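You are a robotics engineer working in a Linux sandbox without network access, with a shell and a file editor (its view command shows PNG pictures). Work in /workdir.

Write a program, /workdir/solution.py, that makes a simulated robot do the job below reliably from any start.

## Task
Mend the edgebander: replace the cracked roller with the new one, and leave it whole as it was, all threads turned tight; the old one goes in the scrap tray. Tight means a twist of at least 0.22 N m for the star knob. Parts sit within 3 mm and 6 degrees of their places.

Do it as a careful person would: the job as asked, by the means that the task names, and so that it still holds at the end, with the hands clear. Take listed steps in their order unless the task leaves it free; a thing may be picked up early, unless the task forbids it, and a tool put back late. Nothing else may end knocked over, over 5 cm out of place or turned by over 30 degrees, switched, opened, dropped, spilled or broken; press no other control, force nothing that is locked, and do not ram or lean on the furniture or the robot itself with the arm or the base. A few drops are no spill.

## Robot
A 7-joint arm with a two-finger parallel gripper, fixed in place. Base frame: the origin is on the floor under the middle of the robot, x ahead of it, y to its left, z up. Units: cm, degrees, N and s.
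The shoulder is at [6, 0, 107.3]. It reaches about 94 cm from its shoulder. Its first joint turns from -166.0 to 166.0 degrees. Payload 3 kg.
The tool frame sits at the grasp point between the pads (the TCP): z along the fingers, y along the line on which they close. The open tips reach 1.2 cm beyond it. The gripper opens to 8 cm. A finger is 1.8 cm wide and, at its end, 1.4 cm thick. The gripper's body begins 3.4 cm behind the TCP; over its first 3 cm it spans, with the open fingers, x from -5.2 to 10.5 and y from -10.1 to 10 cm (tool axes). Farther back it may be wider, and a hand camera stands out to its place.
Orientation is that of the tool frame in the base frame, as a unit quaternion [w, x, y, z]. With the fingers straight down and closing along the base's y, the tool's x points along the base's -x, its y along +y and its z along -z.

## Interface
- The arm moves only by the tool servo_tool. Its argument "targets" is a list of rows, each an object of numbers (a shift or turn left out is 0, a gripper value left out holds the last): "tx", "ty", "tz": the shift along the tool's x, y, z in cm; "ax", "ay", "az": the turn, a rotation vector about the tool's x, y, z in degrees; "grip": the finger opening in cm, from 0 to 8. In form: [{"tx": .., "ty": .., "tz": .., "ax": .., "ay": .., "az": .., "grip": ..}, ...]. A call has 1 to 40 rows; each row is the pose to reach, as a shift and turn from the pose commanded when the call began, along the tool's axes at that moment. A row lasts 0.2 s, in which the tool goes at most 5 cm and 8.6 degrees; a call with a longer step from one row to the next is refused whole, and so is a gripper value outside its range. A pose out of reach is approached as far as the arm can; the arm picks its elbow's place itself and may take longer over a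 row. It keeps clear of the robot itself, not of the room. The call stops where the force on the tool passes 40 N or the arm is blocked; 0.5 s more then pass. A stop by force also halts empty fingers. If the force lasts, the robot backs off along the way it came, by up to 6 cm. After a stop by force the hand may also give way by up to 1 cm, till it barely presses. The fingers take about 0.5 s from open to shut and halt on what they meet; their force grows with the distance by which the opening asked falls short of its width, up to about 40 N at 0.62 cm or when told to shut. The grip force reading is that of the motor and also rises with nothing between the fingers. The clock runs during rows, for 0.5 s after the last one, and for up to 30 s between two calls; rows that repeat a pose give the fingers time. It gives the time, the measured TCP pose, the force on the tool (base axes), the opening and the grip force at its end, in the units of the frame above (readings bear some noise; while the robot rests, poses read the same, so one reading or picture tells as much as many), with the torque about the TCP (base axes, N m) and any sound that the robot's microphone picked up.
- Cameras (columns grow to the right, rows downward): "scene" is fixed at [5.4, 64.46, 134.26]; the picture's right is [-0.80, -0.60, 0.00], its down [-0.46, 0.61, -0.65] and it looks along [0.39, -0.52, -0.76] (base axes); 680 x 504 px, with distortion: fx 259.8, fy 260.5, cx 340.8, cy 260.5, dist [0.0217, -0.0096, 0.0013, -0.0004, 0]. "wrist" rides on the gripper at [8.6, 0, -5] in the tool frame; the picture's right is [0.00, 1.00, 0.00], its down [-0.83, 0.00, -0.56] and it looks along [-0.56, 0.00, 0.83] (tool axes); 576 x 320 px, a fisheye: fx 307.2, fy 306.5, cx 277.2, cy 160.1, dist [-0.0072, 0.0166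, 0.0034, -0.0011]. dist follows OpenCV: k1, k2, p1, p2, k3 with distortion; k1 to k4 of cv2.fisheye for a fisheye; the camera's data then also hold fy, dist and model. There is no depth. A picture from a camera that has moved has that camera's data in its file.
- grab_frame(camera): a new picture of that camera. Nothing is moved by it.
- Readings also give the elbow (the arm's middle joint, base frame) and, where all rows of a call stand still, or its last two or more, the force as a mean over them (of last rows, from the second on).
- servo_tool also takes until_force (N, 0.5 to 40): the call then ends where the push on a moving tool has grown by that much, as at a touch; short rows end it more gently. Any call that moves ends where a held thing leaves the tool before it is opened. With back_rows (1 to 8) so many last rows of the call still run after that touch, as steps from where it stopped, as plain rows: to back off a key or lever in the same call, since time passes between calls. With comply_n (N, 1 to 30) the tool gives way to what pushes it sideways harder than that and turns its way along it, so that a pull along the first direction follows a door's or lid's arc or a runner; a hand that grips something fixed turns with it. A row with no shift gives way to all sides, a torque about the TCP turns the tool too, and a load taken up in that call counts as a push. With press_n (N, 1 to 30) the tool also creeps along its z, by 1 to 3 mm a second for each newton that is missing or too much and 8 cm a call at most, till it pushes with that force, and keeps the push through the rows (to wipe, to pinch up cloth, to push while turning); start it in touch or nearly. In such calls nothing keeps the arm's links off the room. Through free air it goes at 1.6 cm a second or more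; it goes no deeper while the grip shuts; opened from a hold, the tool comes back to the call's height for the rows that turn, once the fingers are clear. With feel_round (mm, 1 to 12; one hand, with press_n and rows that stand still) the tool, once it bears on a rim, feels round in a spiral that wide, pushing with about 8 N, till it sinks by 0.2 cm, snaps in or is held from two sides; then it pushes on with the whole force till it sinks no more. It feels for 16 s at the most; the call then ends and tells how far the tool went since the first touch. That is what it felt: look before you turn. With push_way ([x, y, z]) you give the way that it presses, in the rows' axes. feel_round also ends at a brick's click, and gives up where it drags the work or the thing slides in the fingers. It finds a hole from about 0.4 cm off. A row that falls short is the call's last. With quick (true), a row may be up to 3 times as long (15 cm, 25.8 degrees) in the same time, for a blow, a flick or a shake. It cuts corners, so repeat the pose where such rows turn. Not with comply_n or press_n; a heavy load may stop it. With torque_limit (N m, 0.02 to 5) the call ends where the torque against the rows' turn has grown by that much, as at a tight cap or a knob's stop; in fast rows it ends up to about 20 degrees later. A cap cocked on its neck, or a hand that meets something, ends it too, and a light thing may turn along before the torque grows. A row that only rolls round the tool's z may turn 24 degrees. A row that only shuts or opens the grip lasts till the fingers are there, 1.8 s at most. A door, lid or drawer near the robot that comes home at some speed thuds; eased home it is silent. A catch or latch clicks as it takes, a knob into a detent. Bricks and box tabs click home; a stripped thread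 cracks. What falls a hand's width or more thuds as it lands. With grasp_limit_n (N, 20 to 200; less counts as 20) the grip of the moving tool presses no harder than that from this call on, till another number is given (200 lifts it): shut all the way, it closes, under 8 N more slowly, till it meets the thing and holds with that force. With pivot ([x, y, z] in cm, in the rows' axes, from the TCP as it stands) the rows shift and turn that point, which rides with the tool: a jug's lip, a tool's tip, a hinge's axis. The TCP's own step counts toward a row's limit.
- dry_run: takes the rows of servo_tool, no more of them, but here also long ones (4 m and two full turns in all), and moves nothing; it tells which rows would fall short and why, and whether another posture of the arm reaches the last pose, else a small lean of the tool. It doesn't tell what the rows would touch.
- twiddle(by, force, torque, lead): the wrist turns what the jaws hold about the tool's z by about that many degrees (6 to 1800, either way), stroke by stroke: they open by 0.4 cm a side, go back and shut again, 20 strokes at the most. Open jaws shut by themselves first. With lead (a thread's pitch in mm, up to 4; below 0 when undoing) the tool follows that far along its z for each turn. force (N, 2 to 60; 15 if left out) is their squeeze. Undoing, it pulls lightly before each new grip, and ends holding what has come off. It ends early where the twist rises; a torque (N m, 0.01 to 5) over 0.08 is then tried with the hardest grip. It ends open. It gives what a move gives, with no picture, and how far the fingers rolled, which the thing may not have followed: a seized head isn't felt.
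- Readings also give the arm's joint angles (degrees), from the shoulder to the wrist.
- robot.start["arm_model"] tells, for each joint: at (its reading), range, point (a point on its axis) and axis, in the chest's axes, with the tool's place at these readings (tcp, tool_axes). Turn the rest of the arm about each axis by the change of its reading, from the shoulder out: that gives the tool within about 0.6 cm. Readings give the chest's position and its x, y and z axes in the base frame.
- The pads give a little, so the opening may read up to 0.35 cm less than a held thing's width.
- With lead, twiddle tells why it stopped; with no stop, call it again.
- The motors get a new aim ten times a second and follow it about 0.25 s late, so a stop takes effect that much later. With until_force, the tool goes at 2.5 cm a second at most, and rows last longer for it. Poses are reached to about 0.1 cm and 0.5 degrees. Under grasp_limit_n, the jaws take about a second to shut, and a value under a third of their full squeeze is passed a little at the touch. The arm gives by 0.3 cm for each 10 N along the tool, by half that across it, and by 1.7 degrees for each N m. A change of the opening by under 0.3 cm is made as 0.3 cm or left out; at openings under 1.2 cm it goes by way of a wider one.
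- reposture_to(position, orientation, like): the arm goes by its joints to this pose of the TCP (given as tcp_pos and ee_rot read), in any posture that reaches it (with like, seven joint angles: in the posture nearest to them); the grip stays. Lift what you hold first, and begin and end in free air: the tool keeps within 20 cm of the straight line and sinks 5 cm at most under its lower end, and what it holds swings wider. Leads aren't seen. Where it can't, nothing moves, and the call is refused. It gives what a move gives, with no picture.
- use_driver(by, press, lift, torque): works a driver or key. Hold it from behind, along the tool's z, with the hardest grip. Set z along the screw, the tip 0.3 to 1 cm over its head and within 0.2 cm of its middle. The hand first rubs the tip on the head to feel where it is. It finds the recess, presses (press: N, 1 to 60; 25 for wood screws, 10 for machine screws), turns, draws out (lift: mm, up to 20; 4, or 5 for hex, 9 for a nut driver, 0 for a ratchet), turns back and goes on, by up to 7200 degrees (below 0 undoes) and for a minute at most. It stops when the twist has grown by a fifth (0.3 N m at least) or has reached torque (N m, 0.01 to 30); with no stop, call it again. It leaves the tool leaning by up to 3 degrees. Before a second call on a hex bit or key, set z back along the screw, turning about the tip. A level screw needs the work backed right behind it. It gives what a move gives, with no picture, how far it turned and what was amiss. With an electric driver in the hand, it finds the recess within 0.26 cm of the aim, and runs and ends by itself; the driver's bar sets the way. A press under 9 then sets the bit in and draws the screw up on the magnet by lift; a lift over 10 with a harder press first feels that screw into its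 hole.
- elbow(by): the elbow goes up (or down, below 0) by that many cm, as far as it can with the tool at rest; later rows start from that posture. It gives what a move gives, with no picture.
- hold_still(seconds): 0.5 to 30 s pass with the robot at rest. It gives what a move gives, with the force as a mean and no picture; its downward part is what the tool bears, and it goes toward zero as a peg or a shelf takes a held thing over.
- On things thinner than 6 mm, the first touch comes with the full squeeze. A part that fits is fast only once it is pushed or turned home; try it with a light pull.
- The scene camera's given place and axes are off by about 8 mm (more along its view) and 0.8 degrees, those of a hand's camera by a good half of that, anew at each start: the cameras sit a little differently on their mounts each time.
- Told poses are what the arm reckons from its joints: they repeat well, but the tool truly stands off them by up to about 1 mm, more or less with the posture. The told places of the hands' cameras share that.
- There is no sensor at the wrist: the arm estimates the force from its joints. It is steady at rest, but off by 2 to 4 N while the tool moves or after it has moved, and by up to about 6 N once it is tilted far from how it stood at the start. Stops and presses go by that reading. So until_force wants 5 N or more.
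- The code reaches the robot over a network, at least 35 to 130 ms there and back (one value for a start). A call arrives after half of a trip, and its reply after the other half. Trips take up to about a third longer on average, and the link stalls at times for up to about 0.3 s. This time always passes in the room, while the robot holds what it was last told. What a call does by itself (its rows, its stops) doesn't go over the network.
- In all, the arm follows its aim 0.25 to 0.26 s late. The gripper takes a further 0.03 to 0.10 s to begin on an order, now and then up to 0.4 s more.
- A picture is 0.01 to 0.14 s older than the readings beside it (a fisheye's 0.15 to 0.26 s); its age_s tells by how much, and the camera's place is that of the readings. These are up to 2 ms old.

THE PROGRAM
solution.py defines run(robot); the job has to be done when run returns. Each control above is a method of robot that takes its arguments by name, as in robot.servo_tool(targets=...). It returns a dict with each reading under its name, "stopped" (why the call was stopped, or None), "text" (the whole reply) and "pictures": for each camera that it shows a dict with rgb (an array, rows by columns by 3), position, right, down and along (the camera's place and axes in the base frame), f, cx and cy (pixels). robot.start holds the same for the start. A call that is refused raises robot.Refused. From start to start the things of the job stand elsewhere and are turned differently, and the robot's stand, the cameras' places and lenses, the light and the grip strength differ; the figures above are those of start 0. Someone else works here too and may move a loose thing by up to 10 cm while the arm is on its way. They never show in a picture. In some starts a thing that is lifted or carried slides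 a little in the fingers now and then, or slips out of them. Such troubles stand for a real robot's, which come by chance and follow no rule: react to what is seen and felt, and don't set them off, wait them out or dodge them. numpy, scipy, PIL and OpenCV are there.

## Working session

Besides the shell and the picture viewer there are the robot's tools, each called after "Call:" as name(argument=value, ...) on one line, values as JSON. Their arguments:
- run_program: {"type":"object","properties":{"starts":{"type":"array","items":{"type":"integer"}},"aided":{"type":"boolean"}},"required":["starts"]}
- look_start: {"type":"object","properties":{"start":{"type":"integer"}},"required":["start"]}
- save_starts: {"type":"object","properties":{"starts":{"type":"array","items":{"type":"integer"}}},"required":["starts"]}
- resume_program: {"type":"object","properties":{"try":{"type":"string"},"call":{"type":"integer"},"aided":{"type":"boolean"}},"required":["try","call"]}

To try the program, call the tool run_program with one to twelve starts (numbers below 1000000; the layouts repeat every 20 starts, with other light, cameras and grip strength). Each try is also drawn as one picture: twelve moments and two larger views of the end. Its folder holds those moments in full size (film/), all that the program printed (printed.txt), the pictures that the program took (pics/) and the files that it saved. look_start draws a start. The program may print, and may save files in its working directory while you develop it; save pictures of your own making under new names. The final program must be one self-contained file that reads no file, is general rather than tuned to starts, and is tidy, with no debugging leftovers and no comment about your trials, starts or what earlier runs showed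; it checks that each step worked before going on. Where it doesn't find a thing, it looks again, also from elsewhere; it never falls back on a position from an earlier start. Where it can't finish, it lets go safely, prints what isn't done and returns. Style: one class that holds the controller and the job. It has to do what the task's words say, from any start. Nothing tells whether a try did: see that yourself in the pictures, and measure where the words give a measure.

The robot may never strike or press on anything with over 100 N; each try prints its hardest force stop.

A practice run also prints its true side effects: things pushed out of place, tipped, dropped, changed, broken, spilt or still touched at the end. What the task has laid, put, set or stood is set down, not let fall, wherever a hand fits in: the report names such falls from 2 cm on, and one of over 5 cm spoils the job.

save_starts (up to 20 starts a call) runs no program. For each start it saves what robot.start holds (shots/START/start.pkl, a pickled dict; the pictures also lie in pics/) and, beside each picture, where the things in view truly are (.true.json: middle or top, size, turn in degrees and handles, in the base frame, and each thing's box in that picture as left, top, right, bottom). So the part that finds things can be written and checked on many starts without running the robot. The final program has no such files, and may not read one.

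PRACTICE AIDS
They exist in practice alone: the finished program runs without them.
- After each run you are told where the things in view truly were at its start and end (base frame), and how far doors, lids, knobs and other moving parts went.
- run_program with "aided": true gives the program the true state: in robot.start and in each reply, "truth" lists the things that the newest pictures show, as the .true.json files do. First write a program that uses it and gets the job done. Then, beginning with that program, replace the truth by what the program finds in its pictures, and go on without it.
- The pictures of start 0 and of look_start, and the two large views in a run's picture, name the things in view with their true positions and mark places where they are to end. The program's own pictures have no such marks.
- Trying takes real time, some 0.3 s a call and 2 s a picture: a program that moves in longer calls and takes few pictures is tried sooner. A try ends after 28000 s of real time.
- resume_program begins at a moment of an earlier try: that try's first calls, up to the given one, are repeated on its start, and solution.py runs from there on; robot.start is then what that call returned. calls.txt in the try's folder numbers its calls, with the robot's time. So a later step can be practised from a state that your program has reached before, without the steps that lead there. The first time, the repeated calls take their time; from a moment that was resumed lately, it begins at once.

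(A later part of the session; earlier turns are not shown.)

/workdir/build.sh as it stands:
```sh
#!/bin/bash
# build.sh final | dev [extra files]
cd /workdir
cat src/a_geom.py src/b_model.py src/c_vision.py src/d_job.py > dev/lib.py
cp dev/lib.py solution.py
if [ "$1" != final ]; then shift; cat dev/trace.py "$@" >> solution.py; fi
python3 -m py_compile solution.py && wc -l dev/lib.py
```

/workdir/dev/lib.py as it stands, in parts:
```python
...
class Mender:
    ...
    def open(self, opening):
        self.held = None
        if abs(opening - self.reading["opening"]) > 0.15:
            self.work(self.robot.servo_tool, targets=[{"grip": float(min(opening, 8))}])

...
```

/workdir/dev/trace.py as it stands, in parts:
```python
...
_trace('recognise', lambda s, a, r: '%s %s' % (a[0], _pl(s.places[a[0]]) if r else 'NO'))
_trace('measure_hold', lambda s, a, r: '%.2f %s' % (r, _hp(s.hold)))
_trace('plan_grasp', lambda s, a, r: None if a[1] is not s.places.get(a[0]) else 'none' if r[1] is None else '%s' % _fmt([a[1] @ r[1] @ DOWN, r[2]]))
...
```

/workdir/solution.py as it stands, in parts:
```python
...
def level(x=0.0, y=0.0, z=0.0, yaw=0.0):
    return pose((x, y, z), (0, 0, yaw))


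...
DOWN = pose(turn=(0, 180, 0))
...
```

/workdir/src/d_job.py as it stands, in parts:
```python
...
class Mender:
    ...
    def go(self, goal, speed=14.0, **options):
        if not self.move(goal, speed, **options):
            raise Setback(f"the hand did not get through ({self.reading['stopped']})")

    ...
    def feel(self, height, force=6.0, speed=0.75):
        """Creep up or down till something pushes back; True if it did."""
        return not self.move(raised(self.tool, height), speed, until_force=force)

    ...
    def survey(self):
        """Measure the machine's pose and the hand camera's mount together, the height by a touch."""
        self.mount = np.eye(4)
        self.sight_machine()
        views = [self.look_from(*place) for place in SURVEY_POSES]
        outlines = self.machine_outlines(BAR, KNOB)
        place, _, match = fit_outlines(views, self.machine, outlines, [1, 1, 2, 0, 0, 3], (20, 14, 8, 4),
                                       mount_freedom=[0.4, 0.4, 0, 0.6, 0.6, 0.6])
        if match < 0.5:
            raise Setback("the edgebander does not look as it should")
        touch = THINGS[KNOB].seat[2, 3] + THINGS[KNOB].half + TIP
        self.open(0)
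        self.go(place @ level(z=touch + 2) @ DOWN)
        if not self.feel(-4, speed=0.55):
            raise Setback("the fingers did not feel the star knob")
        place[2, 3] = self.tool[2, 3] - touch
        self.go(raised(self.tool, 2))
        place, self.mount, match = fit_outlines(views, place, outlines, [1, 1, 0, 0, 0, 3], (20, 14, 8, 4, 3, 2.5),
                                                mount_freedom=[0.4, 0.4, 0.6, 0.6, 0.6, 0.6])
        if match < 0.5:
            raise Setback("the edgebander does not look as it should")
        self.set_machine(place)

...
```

```bash
cd /workdir && sed -i "s/_trace('measure_hold', lambda s, a, r: '%.2f %s' % (r, _hp(s.hold)))/_trace('measure_hold', lambda s, a, r: '%s' % (_hp(s.hold),))/" dev/trace.py && grep -n measure_hold dev/trace.py && md5sum solution.py && tail -5 solution.py
```

```text
81:_trace('measure_hold', lambda s, a, r: '%s' % (_hp(s.hold),))
9c4bfc64923f9711d0ad916d75630fa1  solution.py
        print("The edgebander is mended.")


def run(robot):
    Mender(robot).mend()
```

Call:
run_program(starts=[200,201,202,203,204,205,206,207,208,209,210,211], aided=false)

```text
start 200: the program ran to its end; ended at 679 s after 222 calls; force stops 0; side effects: none; picture: runs/021_start200/film.png
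truly, at the start (base frame, cm): roller middle [14.8, 56.3, 76.1], turned -36.0 degrees; bridge bar middle [40.4, 46.0, 81.6], turned -45.0 degrees; star knob middle [38.6, 44.3, 83.2], turned -45.0 degrees; cracked roller middle [38.6, 44.3, 78.9], turned -45.0 degrees; scrap top [21.0, 65.1, 74.4], turned 125.0 degrees
truly, at the end (base frame, cm): roller middle [38.6, 44.3, 78.9], turned -35.0 degrees; bridge bar middle [40.4, 46.0, 81.6], turned -45.0 degrees; star knob middle [38.6, 44.3, 83.2], turned 132.0 degrees; cracked roller middle [21.1, 65.2, 76.5], turned -44.0 degrees; scrap top [21.0, 65.1, 74.4], turned 125.0 degrees; scrap tray middle [21.0, 65.1, 75.4], turned 125.0 degrees; edgebander leaflet middle [48.4, 73.8, 87.3], turned -27.0 degrees
The edgebander is mended.

start 201: the program ran to its end; ended at 700 s after 254 calls; force stops 0; side effects: none; picture: runs/021_start201/film.png
truly, at the start (base frame, cm): roller middle [12.5, 42.8, 76.1], turned -105.0 degrees; bridge bar middle [36.8, 35.4, 81.6], turned -45.0 degrees; star knob middle [35.1, 33.7, 83.2], turned -45.0 degrees; cracked roller middle [35.1, 33.7, 78.9], turned -45.0 degrees; scrap top [7.0, 62.2, 74.4], turned -45.0 degrees; scrap tray middle [7.0, 62.2, 75.4], turned -45.0 degrees
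truly, at the end (base frame, cm): roller middle [35.0, 33.7, 78.9], turned -89.0 degrees; bridge bar middle [36.8, 35.4, 81.6], turned -45.0 degrees; star knob middle [35.1, 33.7, 83.2], turned 133.0 degrees; cracked roller middle [7.4, 62.6, 76.5], turned -45.0 degrees; scrap top [7.0, 62.3, 74.4], turned -45.0 degrees; scrap tray middle [7.0, 62.3, 75.4], turned -45.0 degrees; edgebander leaflet middle [37.1, 76.5, 87.3], turned -35.0 degrees
Setback in the step 'fit the new roller': the new roller slipped out of the fingers.
The edgebander is mended.

start 202: the program ran to its end; ended at 688 s after 228 calls; force stops 0; side effects: none; picture: runs/021_start202/film.png
truly, at the start (base frame, cm): roller middle [26.0, 51.9, 76.1], turned 153.0 degrees; bridge bar middle [47.4, 39.0, 81.6], turned -45.0 degrees; star knob middle [45.7, 37.2, 83.2], turned -45.0 degrees; cracked roller middle [45.7, 37.2, 78.9], turned -45.0 degrees; scrap top [17.7, 65.8, 74.4], turned -45.0 degrees; edgebander leaflet middle [59.2, 61.2, 87.3], turned -56.0 degrees; screw foot middle [55.4, 17.5, 75.6], turned -45.0 degrees; screw foot middle [61.4, 23.5, 75.6], turned -45.0 degrees
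truly, at the end (base frame, cm): roller middle [45.7, 37.2, 78.9], turned 152.0 degrees; bridge bar middle [47.4, 38.9, 81.6], turned -44.0 degrees; star knob middle [45.7, 37.2, 83.2], turned 134.0 degrees; cracked roller middle [18.1, 66.0, 76.5], turned -45.0 degrees; scrap top [17.7, 65.8, 74.4], turned -45.0 degrees; scrap tray middle [17.7, 65.8, 75.4], turned -45.0 degrees; edgebander leaflet middle [59.2, 61.2, 87.3], turned -56.0 degrees
The edgebander is mended.

start 203: the program ran to its end; ended at 651 s after 221 calls; force stops 0; side effects: none; picture: runs/021_start203/film.png
truly, at the start (base frame, cm): roller middle [14.6, 43.3, 76.1], turned -104.0 degrees; bridge bar middle [40.4, 39.0, 81.6], turned -45.0 degrees; star knob middle [38.6, 37.2, 83.2], turned -45.0 degrees; cracked roller middle [38.6, 37.2, 78.9], turned -45.0 degrees; scrap top [12.7, 56.7, 74.4], turned -124.0 degrees; screw foot middle [48.3, 17.5, 75.6], turned -45.0 degrees; screw foot middle [54.3, 23.5, 75.6], turned -45.0 degrees; leg socket middle [54.2, 11.5, 75.7], turned -51.0 degrees; leg socket middle [60.2, 17.5, 75.7], turned -47.0 degrees; screw foot middle [60.3, 29.5, 75.6], turned -45.0 degrees; leg socket middle [66.3, 23.5, 75.7], turned -43.0 degrees; screw foot middle [66.3, 35.5, 75.6], turned -45.0 degrees; leg socket middle [72.3, 29.6, 75.7], turned -39.0 degrees
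truly, at the end (base frame, cm): roller middle [38.6, 37.2, 78.9], turned -104.0 degrees; bridge bar middle [40.4, 38.9, 81.6], turned -45.0 degrees; star knob middle [38.6, 37.2, 83.2], turned 72.0 degrees; cracked roller middle [12.8, 56.9, 76.5], turned -45.0 degrees; scrap top [12.7, 56.7, 74.4], turned -124.0 degrees; scrap tray middle [12.7, 56.7, 75.4], turned -124.0 degrees; edgebander leaflet middle [46.2, 68.5, 87.3], turned -43.0 degrees
The edgebander is mended.

start 204: the program ran to its end; ended at 711 s after 230 calls; force stops 0; side effects: none; picture: runs/021_start204/film.png
truly, at the start (base frame, cm): roller middle [53.2, -28.9, 76.1], turned 127.0 degrees; bridge bar middle [35.4, -43.9, 81.6], turned -135.0 degrees; star knob middle [33.7, -42.1, 83.2], turned -135.0 degrees; cracked roller middle [33.7, -42.1, 78.9], turned -135.0 degrees; scrap top [62.2, -14.1, 74.4], turned -135.0 degrees; screw foot middle [13.9, -51.8, 75.6], turned -135.0 degrees; leg socket middle [8.0, -57.8, 75.7], turned -141.0 degrees; screw foot middle [20.0, -57.8, 75.6], turned -135.0 degrees; leg socket middle [14.0, -63.8, 75.7], turned -137.0 degrees; screw foot middle [26.0, -63.8, 75.6], turned -135.0 degrees; leg socket middle [20.0, -69.8, 75.7], turned -133.0 degrees
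truly, at the end (base frame, cm): roller middle [33.7, -42.1, 78.9], turned 126.0 degrees; bridge bar middle [35.4, -44.0, 81.6], turned -135.0 degrees; star knob middle [33.7, -42.1, 83.2], turned 43.0 degrees; cracked roller middle [62.5, -14.4, 76.5], turned -135.0 degrees; scrap top [62.2, -14.1, 74.4], turned -135.0 degrees; scrap tray middle [62.2, -14.1, 75.4], turned -135.0 degrees; edgebander leaflet middle [73.8, -46.5, 87.3], turned -116.0 degrees
The edgebander is mended.

start 205: the program ran to its end; ended at 659 s after 229 calls; force stops 0; side effects: none; picture: runs/021_start205/film.png
truly, at the start (base frame, cm): roller middle [24.3, 54.0, 76.1], turned -152.0 degrees; bridge bar middle [47.4, 46.1, 81.6], turned -45.0 degrees; star knob middle [45.7, 44.3, 83.2], turned -45.0 degrees; cracked roller middle [45.7, 44.3, 78.9], turned -45.0 degrees; scrap top [15.9, 63.4, 74.4], turned 171.0 degrees; scrap tray middle [15.9, 63.4, 75.4], turned 171.0 degrees
truly, at the end (base frame, cm): roller middle [45.7, 44.3, 78.9], turned -121.0 degrees; bridge bar middle [47.4, 46.0, 81.6], turned -45.0 degrees; star knob middle [45.7, 44.3, 83.2], turned 133.0 degrees; cracked roller middle [15.8, 63.5, 76.5], turned -45.0 degrees; scrap top [15.9, 63.4, 74.4], turned 171.0 degrees; scrap tray middle [15.9, 63.4, 75.4], turned 171.0 degrees
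The edgebander is mended.

start 206: the program ran to its end; ended at 657 s after 214 calls; force stops 0; side effects: none; picture: runs/021_start206/film.png
truly, at the start (base frame, cm): roller middle [23.1, 58.7, 76.1], turned -168.0 degrees; bridge bar middle [43.9, 42.5, 81.6], turned -45.0 degrees; star knob middle [42.1, 40.7, 83.2], turned -45.0 degrees; cracked roller middle [42.1, 40.7, 78.9], turned -45.0 degrees; scrap top [14.1, 69.3, 74.4], turned -45.0 degrees; screw foot middle [51.8, 21.0, 75.6], turned -45.0 degrees; screw foot middle [57.8, 27.0, 75.6], turned -45.0 degrees; leg socket middle [57.8, 15.1, 75.7], turned -51.0 degrees; leg socket middle [63.8, 21.1, 75.7], turned -47.0 degrees; screw foot middle [63.8, 33.0, 75.6], turned -45.0 degrees; leg socket middle [69.8, 27.1, 75.7], turned -43.0 degrees; screw foot middle [69.8, 39.1, 75.6], turned -45.0 degrees
truly, at the end (base frame, cm): roller middle [42.1, 40.7, 78.9], turned -168.0 degrees; bridge bar middle [43.9, 42.5, 81.6], turned -45.0 degrees; star knob middle [42.1, 40.7, 83.2], turned 132.0 degrees; cracked roller middle [14.4, 69.6, 76.5], turned -45.0 degrees; scrap top [14.1, 69.3, 74.4], turned -45.0 degrees; scrap tray middle [14.1, 69.3, 75.4], turned -45.0 degrees; edgebander leaflet middle [36.8, 76.4, 87.3], turned -50.0 degrees
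The edgebander is mended.

start 207: the program ran to its end; ended at 669 s after 224 calls; force stops 0; side effects: none; picture: runs/021_start207/film.png
truly, at the start (base frame, cm): roller middle [29.4, 49.7, 76.1], turned -14.0 degrees; bridge bar middle [51.0, 35.4, 81.6], turned -45.0 degrees; star knob middle [49.2, 33.7, 83.2], turned -45.0 degrees; cracked roller middle [49.2, 33.7, 78.9], turned -45.0 degrees; scrap top [21.2, 62.2, 74.4], turned -45.0 degrees; edgebander leaflet middle [55.5, 59.0, 87.3], turned -43.0 degrees
truly, at the end (base frame, cm): roller middle [49.2, 33.7, 78.9], turned -15.0 degrees; bridge bar middle [51.0, 35.4, 81.6], turned -45.0 degrees; star knob middle [49.2, 33.7, 83.2], turned 133.0 degrees; cracked roller middle [21.6, 62.6, 76.5], turned -45.0 degrees; scrap top [21.2, 62.2, 74.4], turned -45.0 degrees; scrap tray middle [21.2, 62.2, 75.4], turned -45.0 degrees; edgebander leaflet middle [55.5, 59.0, 87.3], turned -43.0 degrees
The edgebander is mended.

start 208: the program ran to its end; ended at 689 s after 232 calls; force stops 0; side effects: none; picture: runs/021_start208/film.png
truly, at the start (base frame, cm): roller middle [60.2, 17.1, 76.1], turned 44.0 degrees; bridge bar middle [66.1, -11.0, 81.6], turned -90.0 degrees; star knob middle [63.6, -11.0, 83.2], turned -90.0 degrees; cracked roller middle [63.6, -11.0, 78.9], turned -90.0 degrees; scrap top [64.0, 29.0, 74.4], turned -90.0 degrees; screw foot middle [56.5, -31.8, 75.6], turned -90.0 degrees
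truly, at the end (base frame, cm): roller middle [63.6, -11.0, 78.9], turned 44.0 degrees; bridge bar middle [66.1, -11.0, 81.6], turned -90.0 degrees; star knob middle [63.6, -11.0, 83.2], turned 26.0 degrees; cracked roller middle [64.3, 28.9, 76.5], turned -90.0 degrees; scrap top [64.0, 29.0, 74.4], turned -90.0 degrees; scrap tray middle [64.0, 29.0, 75.4], turned -90.0 degrees; edgebander leaflet middle [97.8, 19.1, 87.3], turned -84.0 degrees
The edgebander is mended.

start 209: the program ran to its end; ended at 681 s after 228 calls; force stops 0; side effects: none; picture: runs/021_start209/film.png
truly, at the start (base frame, cm): roller middle [39.6, 58.5, 76.1], turned -85.0 degrees; bridge bar middle [54.5, 39.0, 81.6], turned -45.0 degrees; star knob middle [52.7, 37.2, 83.2], turned -45.0 degrees; cracked roller middle [52.7, 37.2, 78.9], turned -45.0 degrees; scrap top [24.7, 65.8, 74.4], turned -45.0 degrees; screw foot middle [62.4, 17.5, 75.6], turned -45.0 degrees
truly, at the end (base frame, cm): roller middle [52.7, 37.2, 78.9], turned -85.0 degrees; bridge bar middle [54.5, 39.0, 81.6], turned -45.0 degrees; star knob middle [52.7, 37.2, 83.2], turned 131.0 degrees; cracked roller middle [25.1, 66.1, 76.5], turned -45.0 degrees; scrap top [24.7, 65.8, 74.4], turned -45.0 degrees; scrap tray middle [24.7, 65.8, 75.4], turned -45.0 degrees; edgebander leaflet middle [54.5, 73.6, 87.3], turned -38.0 degrees
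The edgebander is mended.

start 210: the program ran to its end; ended at 711 s after 228 calls; force stops 0; side effects: none; picture: runs/021_start210/film.png
truly, at the start (base frame, cm): roller middle [39.7, 67.9, 76.1], turned -3.0 degrees; bridge bar middle [47.4, 46.0, 81.6], turned -45.0 degrees; star knob middle [45.7, 44.3, 83.2], turned -45.0 degrees; cracked roller middle [45.7, 44.3, 78.9], turned -45.0 degrees; scrap top [17.7, 72.8, 74.4], turned -45.0 degrees; scrap tray middle [17.7, 72.8, 75.4], turned -45.0 degrees
truly, at the end (base frame, cm): roller middle [45.7, 44.3, 78.9], turned -3.0 degrees; bridge bar middle [47.4, 46.0, 81.6], turned -45.0 degrees; star knob middle [45.7, 44.3, 83.2], turned 74.0 degrees; cracked roller middle [18.0, 73.0, 76.5], turned -45.0 degrees; scrap top [17.7, 72.9, 74.4], turned -45.0 degrees; scrap tray middle [17.7, 72.9, 75.4], turned -45.0 degrees; edgebander leaflet middle [58.5, 77.2, 87.3], turned -32.0 degrees
The edgebander is mended.

start 211: the program ran to its end; ended at 749 s after 250 calls; force stops 0; side effects: none; picture: runs/021_start211/film.png
truly, at the start (base frame, cm): roller middle [-0.5, 56.4, 76.1], turned 128.0 degrees; bridge bar middle [33.3, 39.0, 81.6], turned -45.0 degrees; star knob middle [31.5, 37.2, 83.2], turned -45.0 degrees; cracked roller middle [31.5, 37.2, 78.9], turned -45.0 degrees; scrap top [3.5, 65.8, 74.4], turned -45.0 degrees; screw foot middle [47.2, 23.5, 75.6], turned -45.0 degrees; screw foot middle [41.2, 17.5, 75.6], turned -45.0 degrees; screw foot middle [53.2, 29.5, 75.6], turned -45.0 degrees; leg socket middle [53.2, 17.6, 75.7], turned -47.0 degrees; screw foot middle [59.2, 35.5, 75.6], turned -45.0 degrees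; leg socket middle [47.2, 11.5, 75.7], turned -51.0 degrees; leg socket middle [59.2, 23.6, 75.7], turned -43.0 degrees
truly, at the end (base frame, cm): roller middle [31.5, 37.2, 78.9], turned 128.0 degrees; bridge bar middle [33.3, 39.0, 81.6], turned -45.0 degrees; star knob middle [31.5, 37.2, 83.2], turned 68.0 degrees; cracked roller middle [3.7, 65.9, 76.5], turned -45.0 degrees; scrap top [3.5, 65.8, 74.4], turned -45.0 degrees; scrap tray middle [3.5, 65.8, 75.4], turned -45.0 degrees; edgebander leaflet middle [41.2, 70.5, 87.3], turned -62.0 degrees
Setback in the step 'find the edgebander': the fingers did not feel the star knob.
The edgebander is mended.
```

View /workdir/runs/021_start211/film.png

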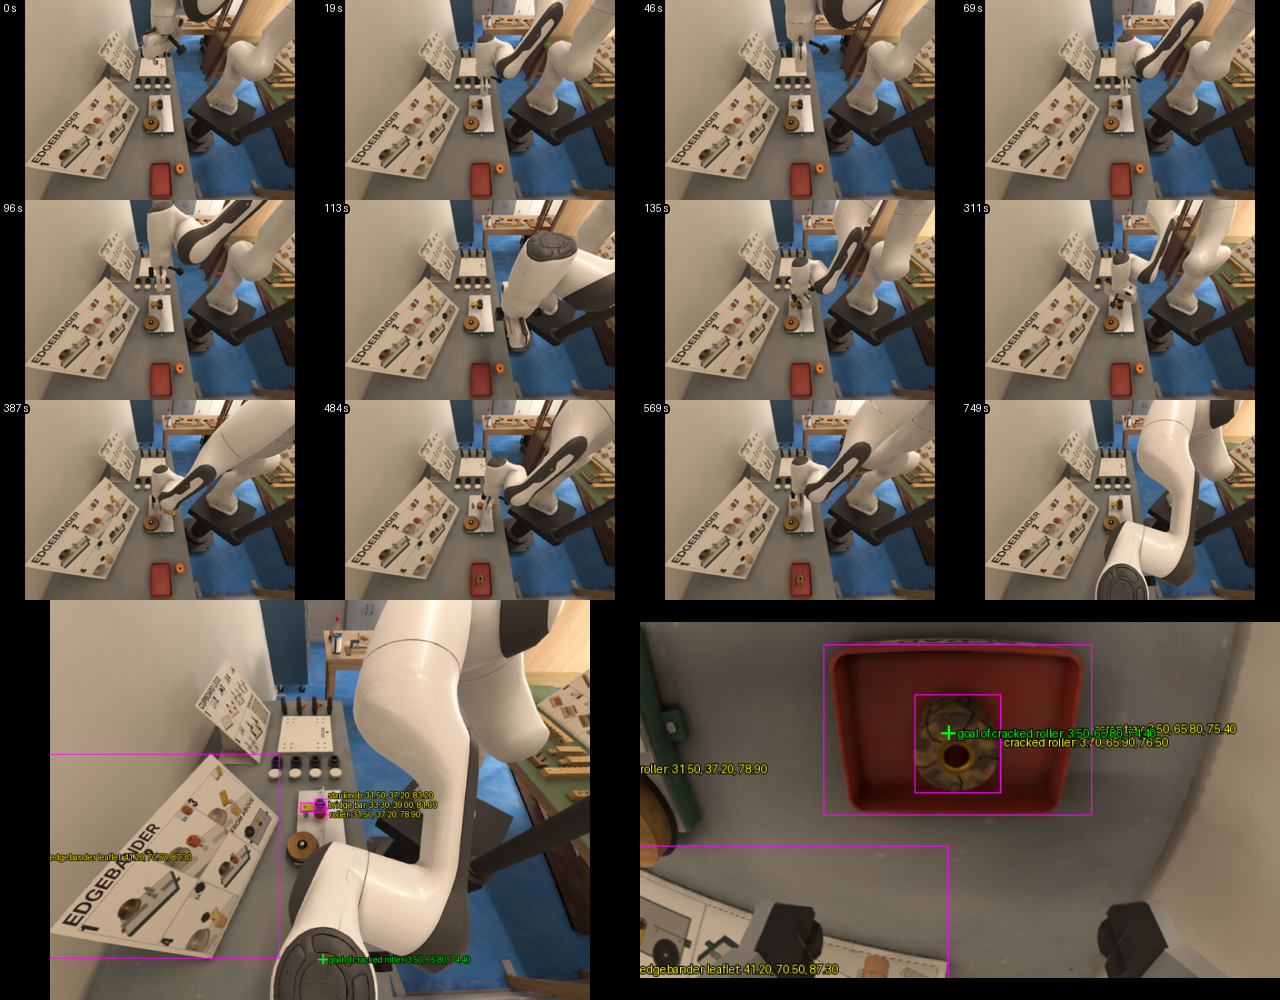

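```bash
cd /workdir && ls runs/021_start211 runs/021_start211/pics | head -50; sed -n 1,60p runs/021_start211/calls.txt | cut -c1-220
```

```text
runs/021_start211:
calls.txt
film
film.png
pics
printed.txt
solution.py

runs/021_start211/pics:
000_scene.json
000_scene.png
000_wrist.json
000_wrist.png
001_scene.json
001_scene.png
005_wrist.json
005_wrist.png
008_wrist.json
008_wrist.png
012_wrist.json
012_wrist.png
014_wrist.json
014_wrist.png
017_wrist.json
017_wrist.png
019_wrist.json
019_wrist.png
023_wrist.json
023_wrist.png
033_scene.json
033_scene.png
037_wrist.json
037_wrist.png
040_wrist.json
040_wrist.png
044_wrist.json
044_wrist.png
046_wrist.json
046_wrist.png
049_wrist.json
049_wrist.png
051_wrist.json
051_wrist.png
055_wrist.json
055_wrist.png
066_wrist.json
066_wrist.png
067_scene.json
067_scene.png
070_wrist.json
1 0.1 s grab_frame
2 3.1 s servo_tool
3 5.2 s servo_tool
4 5.3 s grab_frame
5 6.9 s servo_tool
6 8.2 s servo_tool
7 8.3 s grab_frame
8 9.7 s servo_tool
9 11.5 s servo_tool
10 11.5 s grab_frame
11 15.4 s servo_tool
12 15.4 s grab_frame
13 19.3 s servo_tool
14 19.3 s grab_frame
15 23.2 s servo_tool
16 23.2 s grab_frame
17 27.1 s servo_tool
18 28.0 s servo_tool
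19 28.1 s grab_frame
20 31.1 s servo_tool
21 32.0 s servo_tool
22 40.2 s servo_tool
23 41.6 s servo_tool
24 45.5 s servo_tool
25 46.7 s servo_tool
26 49.3 s servo_tool
27 49.3 s grab_frame
28 52.6 s servo_tool
29 54.7 s servo_tool
30 54.8 s grab_frame
31 56.4 s servo_tool
32 57.8 s servo_tool
33 57.8 s grab_frame
34 59.3 s servo_tool
35 61.0 s servo_tool
36 61.1 s grab_frame
37 64.9 s servo_tool
38 65.0 s grab_frame
39 68.8 s servo_tool
40 68.9 s grab_frame
41 72.7 s servo_tool
42 72.8 s grab_frame
43 76.6 s servo_tool
44 77.6 s servo_tool
45 77.6 s grab_frame
46 80.7 s servo_tool
47 81.7 s servo_tool
48 89.9 s servo_tool
49 90.9 s servo_tool
50 96.4 s servo_tool
51 97.6 s servo_tool
52 100.1 s servo_tool
53 100.2 s grab_frame
54 100.3 s grab_frame
55 102.0 s servo_tool
56 104.8 s servo_tool
57 104.8 s grab_frame
58 106.3 s servo_tool
59 106.3 s grab_frame
60 110.5 s servo_tool
```

```bash
cd /workdir && for s in 200 201 202 203 204 205 206 207 208 209 210 211; do echo -n "$s: "; awk 'NR>=19 && NR<=28 {printf "%s:%.1f%s ", $1, $2-p, substr($4,1,1)} {p=$2}' runs/021_start$s/calls.txt; echo; done; cat dev/util.py; cat dev/show.py; cat runs/021_start211/pics/023_wrist.json
```

```text
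200: 19:0.1g 20:3.2s 21:1.1s 22:5.0s 23:1.1s 24:5.6s 25:1.2s 26:2.6s 27:0.2g 28:0.2g 
201: 19:0.0g 20:3.0s 21:1.0s 22:3.1s 23:0.9s 24:5.5s 25:1.2s 26:2.6s 27:0.0g 28:0.2g 
202: 19:0.1g 20:3.0s 21:1.1s 22:1.7s 23:1.0s 24:5.6s 25:1.2s 26:2.7s 27:0.1g 28:0.3g 
203: 19:0.0g 20:3.0s 21:1.0s 22:3.5s 23:0.9s 24:5.6s 25:1.2s 26:2.5s 27:0.1g 28:0.1g 
204: 19:1.0s 20:0.1g 21:3.2s 22:1.1s 23:4.8s 24:1.1s 25:5.5s 26:1.3s 27:2.6s 28:0.2g 
205: 19:0.0g 20:2.9s 21:0.9s 22:4.1s 23:1.0s 24:5.5s 25:1.1s 26:2.6s 27:0.0g 28:0.1g 
206: 19:0.1g 20:3.0s 21:0.9s 22:4.6s 23:0.9s 24:5.6s 25:1.1s 26:2.6s 27:0.0g 28:0.2g 
207: 19:0.0g 20:3.0s 21:1.0s 22:3.7s 23:0.9s 24:5.7s 25:1.2s 26:2.5s 27:0.1g 28:0.1g 
208: 19:0.1g 20:3.4s 21:1.0s 22:6.0s 23:1.0s 24:5.4s 25:1.2s 26:2.6s 27:0.1g 28:0.2g 
209: 19:0.1g 20:3.1s 21:1.0s 22:4.9s 23:1.0s 24:5.6s 25:1.1s 26:2.7s 27:0.1g 28:0.1g 
210: 19:0.2g 20:3.1s 21:1.0s 22:5.3s 23:1.0s 24:5.7s 25:1.6s 26:2.7s 27:0.1g 28:0.2g 
211: 19:0.1g 20:3.0s 21:0.9s 22:8.2s 23:1.4s 24:3.9s 25:1.2s 26:2.6s 27:0.0g 28:3.3s 
import pickle, glob, sys, importlib
sys.path.insert(0,'/workdir/dev')
from lib import *
def load(f): return pickle.load(open(f,'rb'))
def tool_of(d):
    q=d['rot']; T=np.eye(4); T[:3,:3]=Rotation.from_quat([q[1],q[2],q[3],q[0]]).as_matrix(); T[:3,3]=d['tcp']; return T
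def lview(f, opening=None, mount=None):
    d=load(f); T=tool_of(d)
    v=make_view(d['pic'], [(T, fingers(opening or d.get('opening',8)))] if d['pic']['model']=='fisheye' else None); v.raw=d['pic']['rgb']; v.tool=T; v.truth=d.get('truth')
    if mount is not None: v.camera=v.camera@mount
    return v
def draw(v, items, s=2, edges=None):
    im=cv2.resize(v.raw[:,:,::-1],None,fx=s,fy=s,interpolation=cv2.INTER_CUBIC)
    for place,shapes,col in items:
        for sh in ([shapes] if len(shapes)<4 else [[x] for x in shapes]):
            P=silhouette(sh,carry(inverse(place),v.camera[:3,3]))[0]
            for p in project(v,carry(place,P)):
                if np.abs(p).max()<2000: cv2.circle(im,tuple(((p+.5)*s*4-2).astype(int)),3,col,-1,cv2.LINE_AA,2)
    return im
def grid(ims, out, cols):
    ims=list(ims)
    h=max(i.shape[0] for i in ims); w=max(i.shape[1] for i in ims)
    ims=[cv2.copyMakeBorder(i,0,h-i.shape[0],0,w-i.shape[1],0) for i in ims]
    while len(ims)%cols: ims.append(np.zeros_like(ims[0]))
    cv2.imwrite(out,np.vstack([np.hstack(ims[i:i+cols]) for i in range(0,len(ims),cols)]))
class _R:
    Refused=RuntimeError
    def dry_run(s, **k): return {'text': 'every row is in reach'}
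    def __init__(s): s.start=load('/workdir/shots/0/start.pkl')
def state(f):
    "Mender with the state saved beside a picture, and its view"
    d=load(f); m=Mender(_R()); m.reading=dict(m.reading,tcp_pos=d['tcp'],ee_rot=d['rot'],opening=d['opening'])
    m.machine,m.mount,m.places,m.held,m.hold=d['machine'],d['mount'],d['places'],d['held'],d['hold']
    v=lview(f,mount=d['mount'] if d['pic']['model']=='fisheye' else None)
    return m,v
def pl(m,P):
    P=inverse(m.machine)@P
    return '(%.2f %.2f %.2f y%.1f t%.1f)' % (*P[:3, 3], yaw_of(P), tilt_of(P))
"show.py run n1 n2 ... : pictures with the believed poses drawn"
from util import *
run=sys.argv[1]; ims=[]; s=float(sys.argv[2])
for n in sys.argv[3:]:
    raw=n.endswith('r'); n=int(n.rstrip('r'))
    m,v=state('/workdir/runs/%s/p%03d.pkl'%(run,n))
    items=[(P,THINGS[k].shapes,(0,255,0)) for k,P in m.places.items()]
    if m.held: items.append((m.held_place,THINGS[m.held].shapes,(255,255,0)))
    im=draw(v,[] if raw else items,s); cv2.putText(im,str(n),(4,18),0,.6,(0,255,255),2); ims.append(im)
grid(ims,'/tmp/a.png',min(len(ims),max(1,int(1800/(576*s)))))
{"position": [24.41, 30.5, 94.76], "right": [-0.7099, 0.7043, 0.0018], "down": [0.5824, 0.5857, 0.5637], "along": [0.3959, 0.4011, -0.826], "f": 307.2, "cx": 277.2, "cy": 160.1, "fy": 306.5, "dist": [-0.0072, 0.0166, 0.0034, -0.0011], "model": "fisheye", "age_s": 0.196}
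```

```bash
cd /workdir && grep -n "survey" dev/trace.py; for d in runs/01[2-9]_start* runs/020_start*; do [ -f $d/log.txt ] && { echo -n "$(basename $d) "; grep -m1 -i "survey" $d/log.txt | cut -c1-170; }; done | head -60
```

```text
76:for _n in 'mend survey take_off scrap_old_roller fit fasten_knob find inspect draw_clear pick park set_down thread_onto_spindle let_go'.split():
012_start0 survey []
012_start6 survey []
012_start7 survey []
012_start8 survey []
013_start10 survey []
013_start11 survey []
013_start12 survey []
013_start13 survey []
013_start14 survey []
013_start9 survey []
014_start15 survey []
014_start16 survey []
014_start17 survey []
014_start18 survey []
014_start19 survey []
017_start100 survey []
017_start101 survey []
017_start102 survey []
017_start103 survey []
017_start104 survey []
017_start105 survey []
017_start106 survey []
017_start107 survey []
017_start108 survey []
017_start109 survey []
017_start110 survey []
017_start111 survey []
018_start120 survey []
018_start121 survey []
018_start122 survey []
018_start123 survey []
018_start124 survey []
018_start125 survey []
019_start140 survey []
019_start141 survey []
019_start142 survey []
019_start143 survey []
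019_start144 survey []
019_start145 survey []
020_start160 survey []
020_start161 survey []
020_start162 survey []
020_start163 survey []
```

```bash
cd /workdir && cat dev/trace.py; sed -n 1,50p runs/017_start100/log.txt | cut -c1-200; ls runs/017_start100 | head -20
```

```text
# ================= development only: logging =================
import pickle as _pk, functools as _ft, time as _time
_LOG = open('log.txt', 'w')
_M = [None]
_TN = {'roller': NEW, 'cracked roller': OLD, 'bridge bar': BAR, 'star knob': KNOB}
def _log(*a):
    print(*a, file=_LOG, flush=True)
def _pl(P):
    m = _M[0]
    if m is not None and m.machine is not None: P = inverse(m.machine) @ P
    return '(%.2f %.2f %.2f y%.1f t%.1f)' % (*P[:3, 3], yaw_of(P), tilt_of(P))
def _fmt(x):
    if isinstance(x, np.ndarray) and x.shape == (4, 4): return _pl(x)
    if isinstance(x, SimpleNamespace): return 'view'
    if isinstance(x, (float, np.floating)): return '%.2f' % x
    if isinstance(x, (list, tuple)): return '[' + ' '.join(map(_fmt, x[:6])) + ']'
    return str(x)
def _hp(H):
    return '(%.2f %.2f %.2f | %.1f %.1f %.1f)' % (*H[:3, 3], *turn_of(H @ DOWN))
class _Proxy:
    def __init__(s, robot):
        s._r = robot; s.start = robot.start; s.Refused = robot.Refused; s.n = 0; s.truth = {}; s.calls = 0
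    def __getattr__(s, name):
        f = getattr(s._r, name)
        def g(**k):
            s.calls += 1
            try: o = f(**k)
            except s.Refused as e:
                _log('      REFUSED', name, e); raise
            m = _M[0]
            if name == 'dry_run':
                s.calls += 0
                if 'every row' not in o['text']: _log('      dry', o['text'][:120])
            elif name == 'grab_frame':
                s.n += 1; pic = o['pictures'][k['camera']]
                _pk.dump(dict(pic=pic, tcp=m.reading['tcp_pos'], rot=m.reading['ee_rot'], opening=m.reading['opening'], truth=o.get('truth'),
                              machine=m.machine, mount=m.mount, places=dict(m.places), held=m.held, hold=m.hold), open('p%03d.pkl' % s.n, 'wb'))
                out = ''
                for t in o.get('truth') or []:
                    if t['name'] in _TN:
                        key = (t['centre'], t['yaw'], t['tilt'])
                        if s.truth.get(t['name']) != key:
                            s.truth[t['name']] = key
                            c = np.array(t['centre'], float)
                            if m.held == _TN[t['name']]:
                                out += ' TRUE-HELD %s %s t%s' % (t['name'], carry(inverse(m.tool), c).round(2), t['tilt'])
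                            elif m.machine is not None:
                                out += ' TRUE %s %s y%.0f t%s' % (t['name'], carry(inverse(m.machine), c).round(2), wrap(t['yaw'] + 90 - yaw_of(m.machine)), t['tilt'])
                            else: out += ' TRUE %s %s' % (t['name'], key)
                _log('      #%d pic %d %s%s' % (s.calls, s.n, k['camera'], out))
            else:
                q = o['ee_rot']; T = pose(o['tcp_pos'], Rotation.from_quat(np.roll(q, -1)).as_rotvec(degrees=True))
                opts = {a: b for a, b in k.items() if a != 'targets'}
                extra = [l for l in o['text'].split('chest axes')[-1].split('\n')[1:] if l.strip() and not l.startswith(('stopped', 'joints allow', 'truth', 'stops so far'))]
                _log('      #%d %s t%.0f %s %s o%.2f F%s Tz%.2f q7 %.0f %s %s' % (s.calls, name[:5], o['time_s'], opts or '', _pl(T @ DOWN), o['opening'], o['ft_force'], o['ft_torque'][2], o['joint angles'][-1],
                     'STOP ' + o['stopped'][:110] if o['stopped'] else '', ' | '.join(extra)[:400]))
            return o
        return g
def _trace(name, post=None):
    f = getattr(Mender, name)
    @_ft.wraps(f)
    def g(self, *a, **k):
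        _M[0] = self
        if post is None: _log('%s %s' % (name, _fmt(a)))
        try: r = f(self, *a, **k)
        except Setback as e:
            if not getattr(e, 'seen', 0): _log('SETBACK in', name, ':', e); e.seen = 1
            raise
        if post: 
            line = post(self, a, r)
            if line: _log('   %s %s' % (name, line))
        return r
    setattr(Mender, name, g)
for _n in 'mend survey take_off scrap_old_roller fit fasten_knob find inspect draw_clear pick park set_down thread_onto_spindle let_go'.split():
    if hasattr(Mender, _n): _trace(_n)
_trace('set_machine', lambda s, a, r: '%s %.2f mount %s %s' % (s.machine[:3, 3].round(2), yaw_of(s.machine), s.mount[:3, 3].round(2), turn_of(s.mount).round(2)))
_trace('measure', lambda s, a, r: '%s %.2f %s' % (a[0], r[0], _pl(r[1])) if r[0] > 0.3 or len(a[1]) == 1 else None)
_trace('recognise', lambda s, a, r: '%s %s' % (a[0], _pl(s.places[a[0]]) if r else 'NO'))
_trace('measure_hold', lambda s, a, r: '%s' % (_hp(s.hold),))
_trace('plan_grasp', lambda s, a, r: None if a[1] is not s.places.get(a[0]) else 'none' if r[1] is None else '%s' % _fmt([a[1] @ r[1] @ DOWN, r[2]]))
_fo = fit_outlines
def fit_outlines(views, place, outlines, *a, **k):
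    r = _fo(views, place, outlines, *a, **k)
    if outlines[0][2] == 'bright': _log('   machine fit %.2f %s' % (r[2], _pl(r[0])))
    return r
def run(robot):
    t = _time.process_time()
    m = Mender(_Proxy(robot)); _M[0] = m
    m.mend()
    _log('cpu %.0f s' % (_time.process_time() - t))
mend []
survey []
      #1 pic 1 scene TRUE roller ([14.8, 56.3, 76.1], -36.0, 0) TRUE bridge bar ([40.4, 46.0, 81.6], -45.0, 0) TRUE star knob ([38.6, 44.3, 83.2], -45.0, 0) TRUE cracked roller ([38.6, 44.3, 78.9], -4
      #2 servo t4  (35.48 42.71 111.51 y41.8 t0.1) o7.99 F[-0.3, 0.9, -0.1] Tz0.12 q7 14  
      #3 servo t6  (35.55 42.63 101.42 y42.2 t0.1) o7.99 F[-1.2, 0.6, 0.2] Tz0.11 q7 13  
      #4 pic 2 wrist
   set_machine [38.66 44.23 76.4 ] 48.00 mount [0. 0. 0.] [0. 0. 0.]
   machine fit 0.98 (0.20 0.16 0.18 y-2.3 t0.0)
   set_machine [38.68 44.49 76.58] 45.73 mount [0. 0. 0.] [0. 0. 0.]
      #5 servo t8  (0.04 -0.01 24.85 y-0.2 t0.3) o7.99 F[-1.8, 0.5, -0.2] Tz0.20 q7 8  
      #6 servo t10  (-0.00 0.02 20.01 y-0.2 t0.2) o7.99 F[-1.0, 1.4, 0.5] Tz0.21 q7 8  
      #7 pic 3 wrist
      #8 servo t11  (-1.09 6.05 20.04 y0.4 t0.2) o7.99 F[-0.1, 1.8, 0.6] Tz0.03 q7 14  
      #9 servo t13  (-0.97 5.98 12.94 y-0.2 t0.5) o7.99 F[0.1, -0.3, -0.5] Tz0.20 q7 14  
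      #10 pic 4 wrist
      #11 servo t17  (0.00 0.03 13.11 y75.1 t0.4) o7.99 F[-0.6, 1.2, -0.6] Tz-0.02 q7 -64  
      #12 pic 5 wrist
      #13 servo t21  (-1.00 -6.00 13.03 y0.1 t0.0) o7.99 F[-0.7, 1.3, 0.0] Tz0.07 q7 1  
      #14 pic 6 wrist
      #15 servo t25  (0.05 -0.01 13.05 y-74.9 t0.2) o7.99 F[-0.1, 1.2, 0.2] Tz0.10 q7 79  
      #16 pic 7 wrist
      #17 servo t29  (-0.02 0.02 13.05 y-0.4 t0.3) o7.99 F[0.0, 0.7, 0.1] Tz-0.08 q7 9  
      #18 servo t30  (-0.03 -0.07 12.01 y0.1 t0.3) o7.99 F[-2.6, 1.1, -1.0] Tz0.02 q7 8  
      #19 pic 8 wrist
   machine fit 0.92 (-0.16 -0.07 -0.05 y-0.8 t0.0)
      #20 servo t33  (-0.03 -0.08 12.01 y0.1 t0.3) o0.00 F[-2.6, 1.2, -1.0] Tz0.04 q7 8  
      #21 servo t34  (-0.10 0.00 11.14 y-0.4 t0.4) o0.00 F[0.8, 1.3, 1.4] Tz0.17 q7 7  
      #22 servo t39 {'until_force': 6.0} (-0.14 -0.01 9.03 y-0.4 t0.3) o0.00 F[-2.8, 0.8, 0.1] Tz0.25 q7 7 STOP stopped in row 23: the force on the tool changed by as much as was asked; the commanded 
      #23 servo t40  (-0.15 -0.03 11.02 y-0.4 t0.4) o0.00 F[-0.3, 2.2, 0.4] Tz0.06 q7 7  
   machine fit 0.93 (-0.16 -0.07 -0.17 y-0.8 t0.0)
   set_machine [38.62 44.33 76.41] 44.92 mount [-0.2  -0.25  0.09] [-0.    0.16  0.34]
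find [new roller]
      #24 servo t45  (-0.01 0.09 24.00 y0.4 t0.4) o0.00 F[1.2, 1.4, -1.2] Tz-0.14 q7 8  
      #25 servo t46  (-0.01 0.09 23.99 y0.4 t0.4) o7.99 F[1.1, 1.4, -1.3] Tz-0.14 q7 8  
      #26 servo t49  (-9.90 22.08 23.91 y0.0 t0.5) o7.99 F[-0.1, 1.9, 0.9] Tz-0.03 q7 36  
      #27 pic 9 wrist
      #28 pic 10 scene
inspect [new roller (-8.30 25.32 -0.30 y-44.9 t0.0)]
      #29 servo t50  (-9.91 22.08 23.90 y-0.1 t0.5) o6.99 F[-0.2, 1.8, 0.9] Tz-0.03 q7 36  
      #30 servo t51  (-8.32 21.29 23.89 y-0.1 t0.1) o6.99 F[-0.4, 0.9, 0.8] Tz0.00 q7 34  
      #31 servo t54  (-8.25 21.34 11.01 y-0.1 t0.0) o6.99 F[-0.6, 1.5, 0.9] Tz0.10 q7 36  
      #32 pic 11 wrist
      #33 servo t55  (-8.40 29.38 11.03 y0.4 t0.0) o6.99 F[-0.8, 1.2, 0.7] Tz0.00 q7 43  
      #34 pic 12 wrist
   measure new roller 0.93 (-8.45 25.33 -0.27 y-44.9 t0.0)
   measure new roller 0.40 (-8.39 25.35 -0.31 y33.0 t90.0)
   measure new roller 0.93 (-8.45 25.33 -0.27 y-44.9 t0.0)
   measure new roller 0.39 (-8.40 25.34 -0.31 y-15.0 t90.0)
   recognise new roller (-8.45 25.33 -0.27 y-44.9 t0.0)
find [scrap tray]
calls.txt
film
film.png
log.txt
p001.pkl
p002.pkl
p003.pkl
p004.pkl
p005.pkl
p006.pkl
p007.pkl
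p008.pkl
p009.pkl
p010.pkl
p011.pkl
p012.pkl
p013.pkl
p014.pkl
p015.pkl
p016.pkl
```

```bash
cd /workdir && python3 - <<'EOF'
import glob,re
for d in sorted(glob.glob('runs/01[2-9]_start*')+glob.glob('runs/020_start*')):
    try: L=open(d+'/log.txt').read().split('\nfind')[0].split('\n')
    except: continue
    fits=[l.strip() for l in L if 'machine fit' in l]; sm=[l.strip() for l in L if 'set_machine' in l]
    if len(fits)<3: continue
    z=lambda s: float(re.search(r'\((.*?) y',s).group(1).split()[2])
    z0=float(re.search(r'\[(.*?)\]',sm[-2]).group(1).split()[2])
    print(d[5:], 'sight z %.2f'%z0, 'pre %.2f'%(z0+z(fits[-2])), fits[-2][12:16], fits[-1][12:16], sm[-1][12:])
EOF
```

```text
012_start0 sight z 76.58 pre 76.60 0.91 0.92 [38.51 44.27 76.41] 45.14 mount [-0.5  -0.2   0.15] [-0.22 -0.57  0.28]
012_start6 sight z 75.83 pre 75.41 0.92 0.93 [42.15 40.72 76.41] 45.14 mount [ 0.09 -0.1  -0.83] [ 0.33 -0.03  0.33]
012_start7 sight z 77.03 pre 77.35 0.93 0.93 [49.12 33.58 76.39] 44.97 mount [-0.56 -0.14  0.79] [-0.35 -0.15  0.54]
012_start8 sight z 76.23 pre 76.10 0.92 0.92 [ 63.62 -11.08  76.41] -0.22 mount [-0.43  0.02 -0.26] [0.1  0.49 0.33]
013_start10 sight z 76.19 pre 76.67 0.93 0.93 [45.61 44.32 76.47] 45.05 mount [-0.05  0.54  0.17] [-0.44  0.23  0.44]
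013_start11 sight z 75.88 pre 75.39 0.91 0.92 [31.46 37.15 76.42] 45.00 mount [ 0.32 -0.53 -0.85] [-0.62  0.16 -0.48]
013_start12 sight z 75.47 pre 75.42 0.91 0.93 [49.21 40.68 76.44] 44.82 mount [ 0.14  0.26 -0.84] [-0.47 -0.26  0.01]
013_start13 sight z 77.60 pre 77.80 0.92 0.92 [45.77 37.19 76.43] 44.92 mount [-0.05 -0.41  1.13] [0.28 0.39 0.37]
013_start14 sight z 76.04 pre 76.06 0.92 0.92 [45.61 23.05 76.39] 45.13 mount [ 0.47  0.06 -0.28] [-0.33 -0.19  0.19]
013_start9 sight z 76.12 pre 76.26 0.93 0.93 [52.72 37.29 76.52] 44.99 mount [-0.08  0.21 -0.22] [-0.49  0.1   0.07]
014_start15 sight z 76.55 pre 76.48 0.93 0.93 [42.16 40.68 76.42] 44.97 mount [-0.38 -0.21  0.04] [-0.16 -0.23 -0.02]
014_start16 sight z 75.79 pre 75.49 0.92 0.93 [42.12 33.62 76.46] 45.00 mount [ 0.74 -0.16 -0.8 ] [-0.32  0.07  0.05]
014_start17 sight z 76.58 pre 76.61 0.92 0.92 [42.07 33.69 76.43] 45.02 mount [ 0.56 -0.18  0.14] [-0.14 -0.01 -0.18]
014_start18 sight z 76.25 pre 76.17 0.92 0.93 [52.75 37.16 76.53] 45.05 mount [-0.15  0.01 -0.3 ] [-0.   -0.02  0.03]
014_start19 sight z 77.12 pre 77.22 0.90 0.90 [38.5  37.21 76.36] 45.07 mount [-0.24 -0.51  0.7 ] [-0.3   0.24  0.47]
017_start100 sight z 76.58 pre 76.53 0.92 0.93 [38.62 44.33 76.41] 44.92 mount [-0.2  -0.25  0.09] [-0.    0.16  0.34]
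017_start101 sight z 77.03 pre 77.62 0.92 0.92 [35.16 33.7  76.45] 44.97 mount [0.21 0.41 0.97] [ 0.14 -0.23  0.25]
017_start102 sight z 76.57 pre 76.65 0.92 0.93 [45.73 37.14 76.42] 44.80 mount [ 0.22 -0.13  0.19] [-0.2   0.14  0.04]
017_start103 sight z 76.52 pre 76.42 0.91 0.92 [38.65 37.12 76.44] 45.25 mount [ 0.1  -0.17 -0.02] [0.21 0.01 0.43]
017_start104 sight z 76.61 pre 76.33 0.93 0.94 [ 33.65 -42.18  76.52] -45.21 mount [-0.32 -0.5  -0.17] [-0.02  0.18  0.32]
017_start105 sight z 76.52 pre 76.93 0.90 0.91 [45.74 44.3  76.44] 45.19 mount [0.44 0.14 0.4 ] [-0.73  0.08  0.34]
017_start106 sight z 76.56 pre 76.91 0.93 0.94 [42.16 40.65 76.49] 44.76 mount [-0.6   0.23  0.34] [-0.46 -0.17 -0.21]
017_start107 sight z 76.01 pre 76.22 0.93 0.94 [49.06 33.67 76.47] 45.02 mount [ 0.04  0.36 -0.21] [-0.07 -0.39 -0.57]
017_start108 sight z 77.32 pre 77.50 0.93 0.93 [ 63.63 -10.97  76.44] 0.02 mount [-0.32 -0.23  0.87] [ 0.12 -0.12  0.17]
017_start109 sight z 76.39 pre 76.89 0.93 0.93 [52.77 37.2  76.42] 44.95 mount [-0.68  0.4   0.39] [-0.41  0.7   0.27]
017_start110 sight z 76.85 pre 76.85 0.92 0.93 [45.59 44.26 76.43] 44.94 mount [-0.19 -0.53  0.34] [-0.46  0.58  0.11]
017_start111 sight z 77.17 pre 77.43 0.93 0.93 [31.49 37.18 76.46] 44.81 mount [-0.09 -0.16  0.8 ] [0.01 0.18 0.36]
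018_start120 sight z 75.64 pre 75.41 0.90 0.91 [38.56 44.31 76.45] 44.79 mount [-0.09 -0.09 -0.86] [-0.47 -0.25 -0.11]
018_start121 sight z 76.97 pre 77.00 0.92 0.93 [34.98 33.67 76.43] 45.08 mount [ 0.01 -0.49  0.46] [-0.25  0.39  0.27]
018_start122 sight z 76.15 pre 76.15 0.91 0.92 [45.78 37.13 76.44] 44.95 mount [-0.11 -0.07 -0.24] [-0.51 -0.34 -0.14]
018_start123 sight z 76.51 pre 76.24 0.92 0.92 [38.61 37.19 76.44] 45.17 mount [ 0.58 -0.37 -0.17] [ 0.03 -0.01  0.41]
018_start124 sight z 76.41 pre 76.54 0.91 0.92 [ 33.7  -42.06  76.36] -45.10 mount [ 0.61 -0.08  0.15] [-0.55  0.17 -0.27]
018_start125 sight z 75.89 pre 75.36 0.90 0.91 [45.76 44.26 76.43] 45.11 mount [ 0.27 -0.21 -0.89] [0.2  0.26 0.85]
019_start140 sight z 76.57 pre 76.63 0.92 0.93 [38.47 44.24 76.38] 44.86 mount [-0.03 -0.14  0.21] [-0.03 -0.34  0.27]
019_start141 sight z 75.96 pre 76.07 0.91 0.92 [34.99 33.62 76.44] 44.85 mount [-0.28  0.2  -0.31] [-0.46 -0.12 -0.01]
019_start142 sight z 76.86 pre 76.85 0.93 0.93 [45.61 37.11 76.41] 45.05 mount [ 0.13 -0.38  0.36] [-0.33  0.12 -0.07]
019_start143 sight z 76.85 pre 76.93 0.92 0.93 [38.41 37.15 76.37] 44.98 mount [ 0.08 -0.32  0.46] [-0.32 -0.18 -0.14]
019_start144 sight z 76.65 pre 77.01 0.93 0.93 [ 33.83 -42.04  76.42] -45.05 mount [-0.12  0.33  0.49] [-0.23 -0.23  0.1 ]
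019_start145 sight z 77.59 pre 77.98 0.92 0.93 [45.53 44.25 76.48] 45.21 mount [-0.6  -0.35  1.24] [-0.39  0.14  0.17]
020_start160 sight z 76.45 pre 76.74 0.93 0.94 [38.74 44.33 76.49] 44.88 mount [-0.26  0.21  0.21] [-0.37  0.11  0.13]
020_start161 sight z 76.05 pre 75.96 0.92 0.92 [34.98 33.63 76.43] 45.05 mount [ 0.28 -0.24 -0.39] [-0.76  0.23  0.06]
020_start162 sight z 76.19 pre 76.31 0.91 0.92 [45.7  37.15 76.43] 45.16 mount [ 0.42  0.18 -0.1 ] [-0.29 -0.23  0.41]
020_start163 sight z 76.37 pre 76.33 0.92 0.93 [38.57 37.23 76.44] 44.94 mount [ 0.22 -0.09 -0.1 ] [-0.12  0.03  0.07]
```

```bash
cd /workdir && python3 - <<'EOF'
p="src/d_job.py"; s=open(p).read()
a="""        self.open(0)
        self.go(place @ level(z=touch + 2) @ DOWN)
        if not self.feel(-4, speed=0.55):
"""
b="""        self.go(place @ level(z=touch + 3.6) @ DOWN)
        self.open(0)
        if not any(self.feel(-4, speed=0.55) for _ in range(2)):
"""
assert s.count(a)==1
open(p,"w").write(s.replace(a,b))
EOF
./build.sh final; md5sum solution.py; cat runs/021_start201/printed.txt
```

```text
1146 dev/lib.py
e7f052ac4d26b2154bcebc9c2994d199  solution.py
Setback in the step 'fit the new roller': the new roller slipped out of the fingers.
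The edgebander is mended.
```

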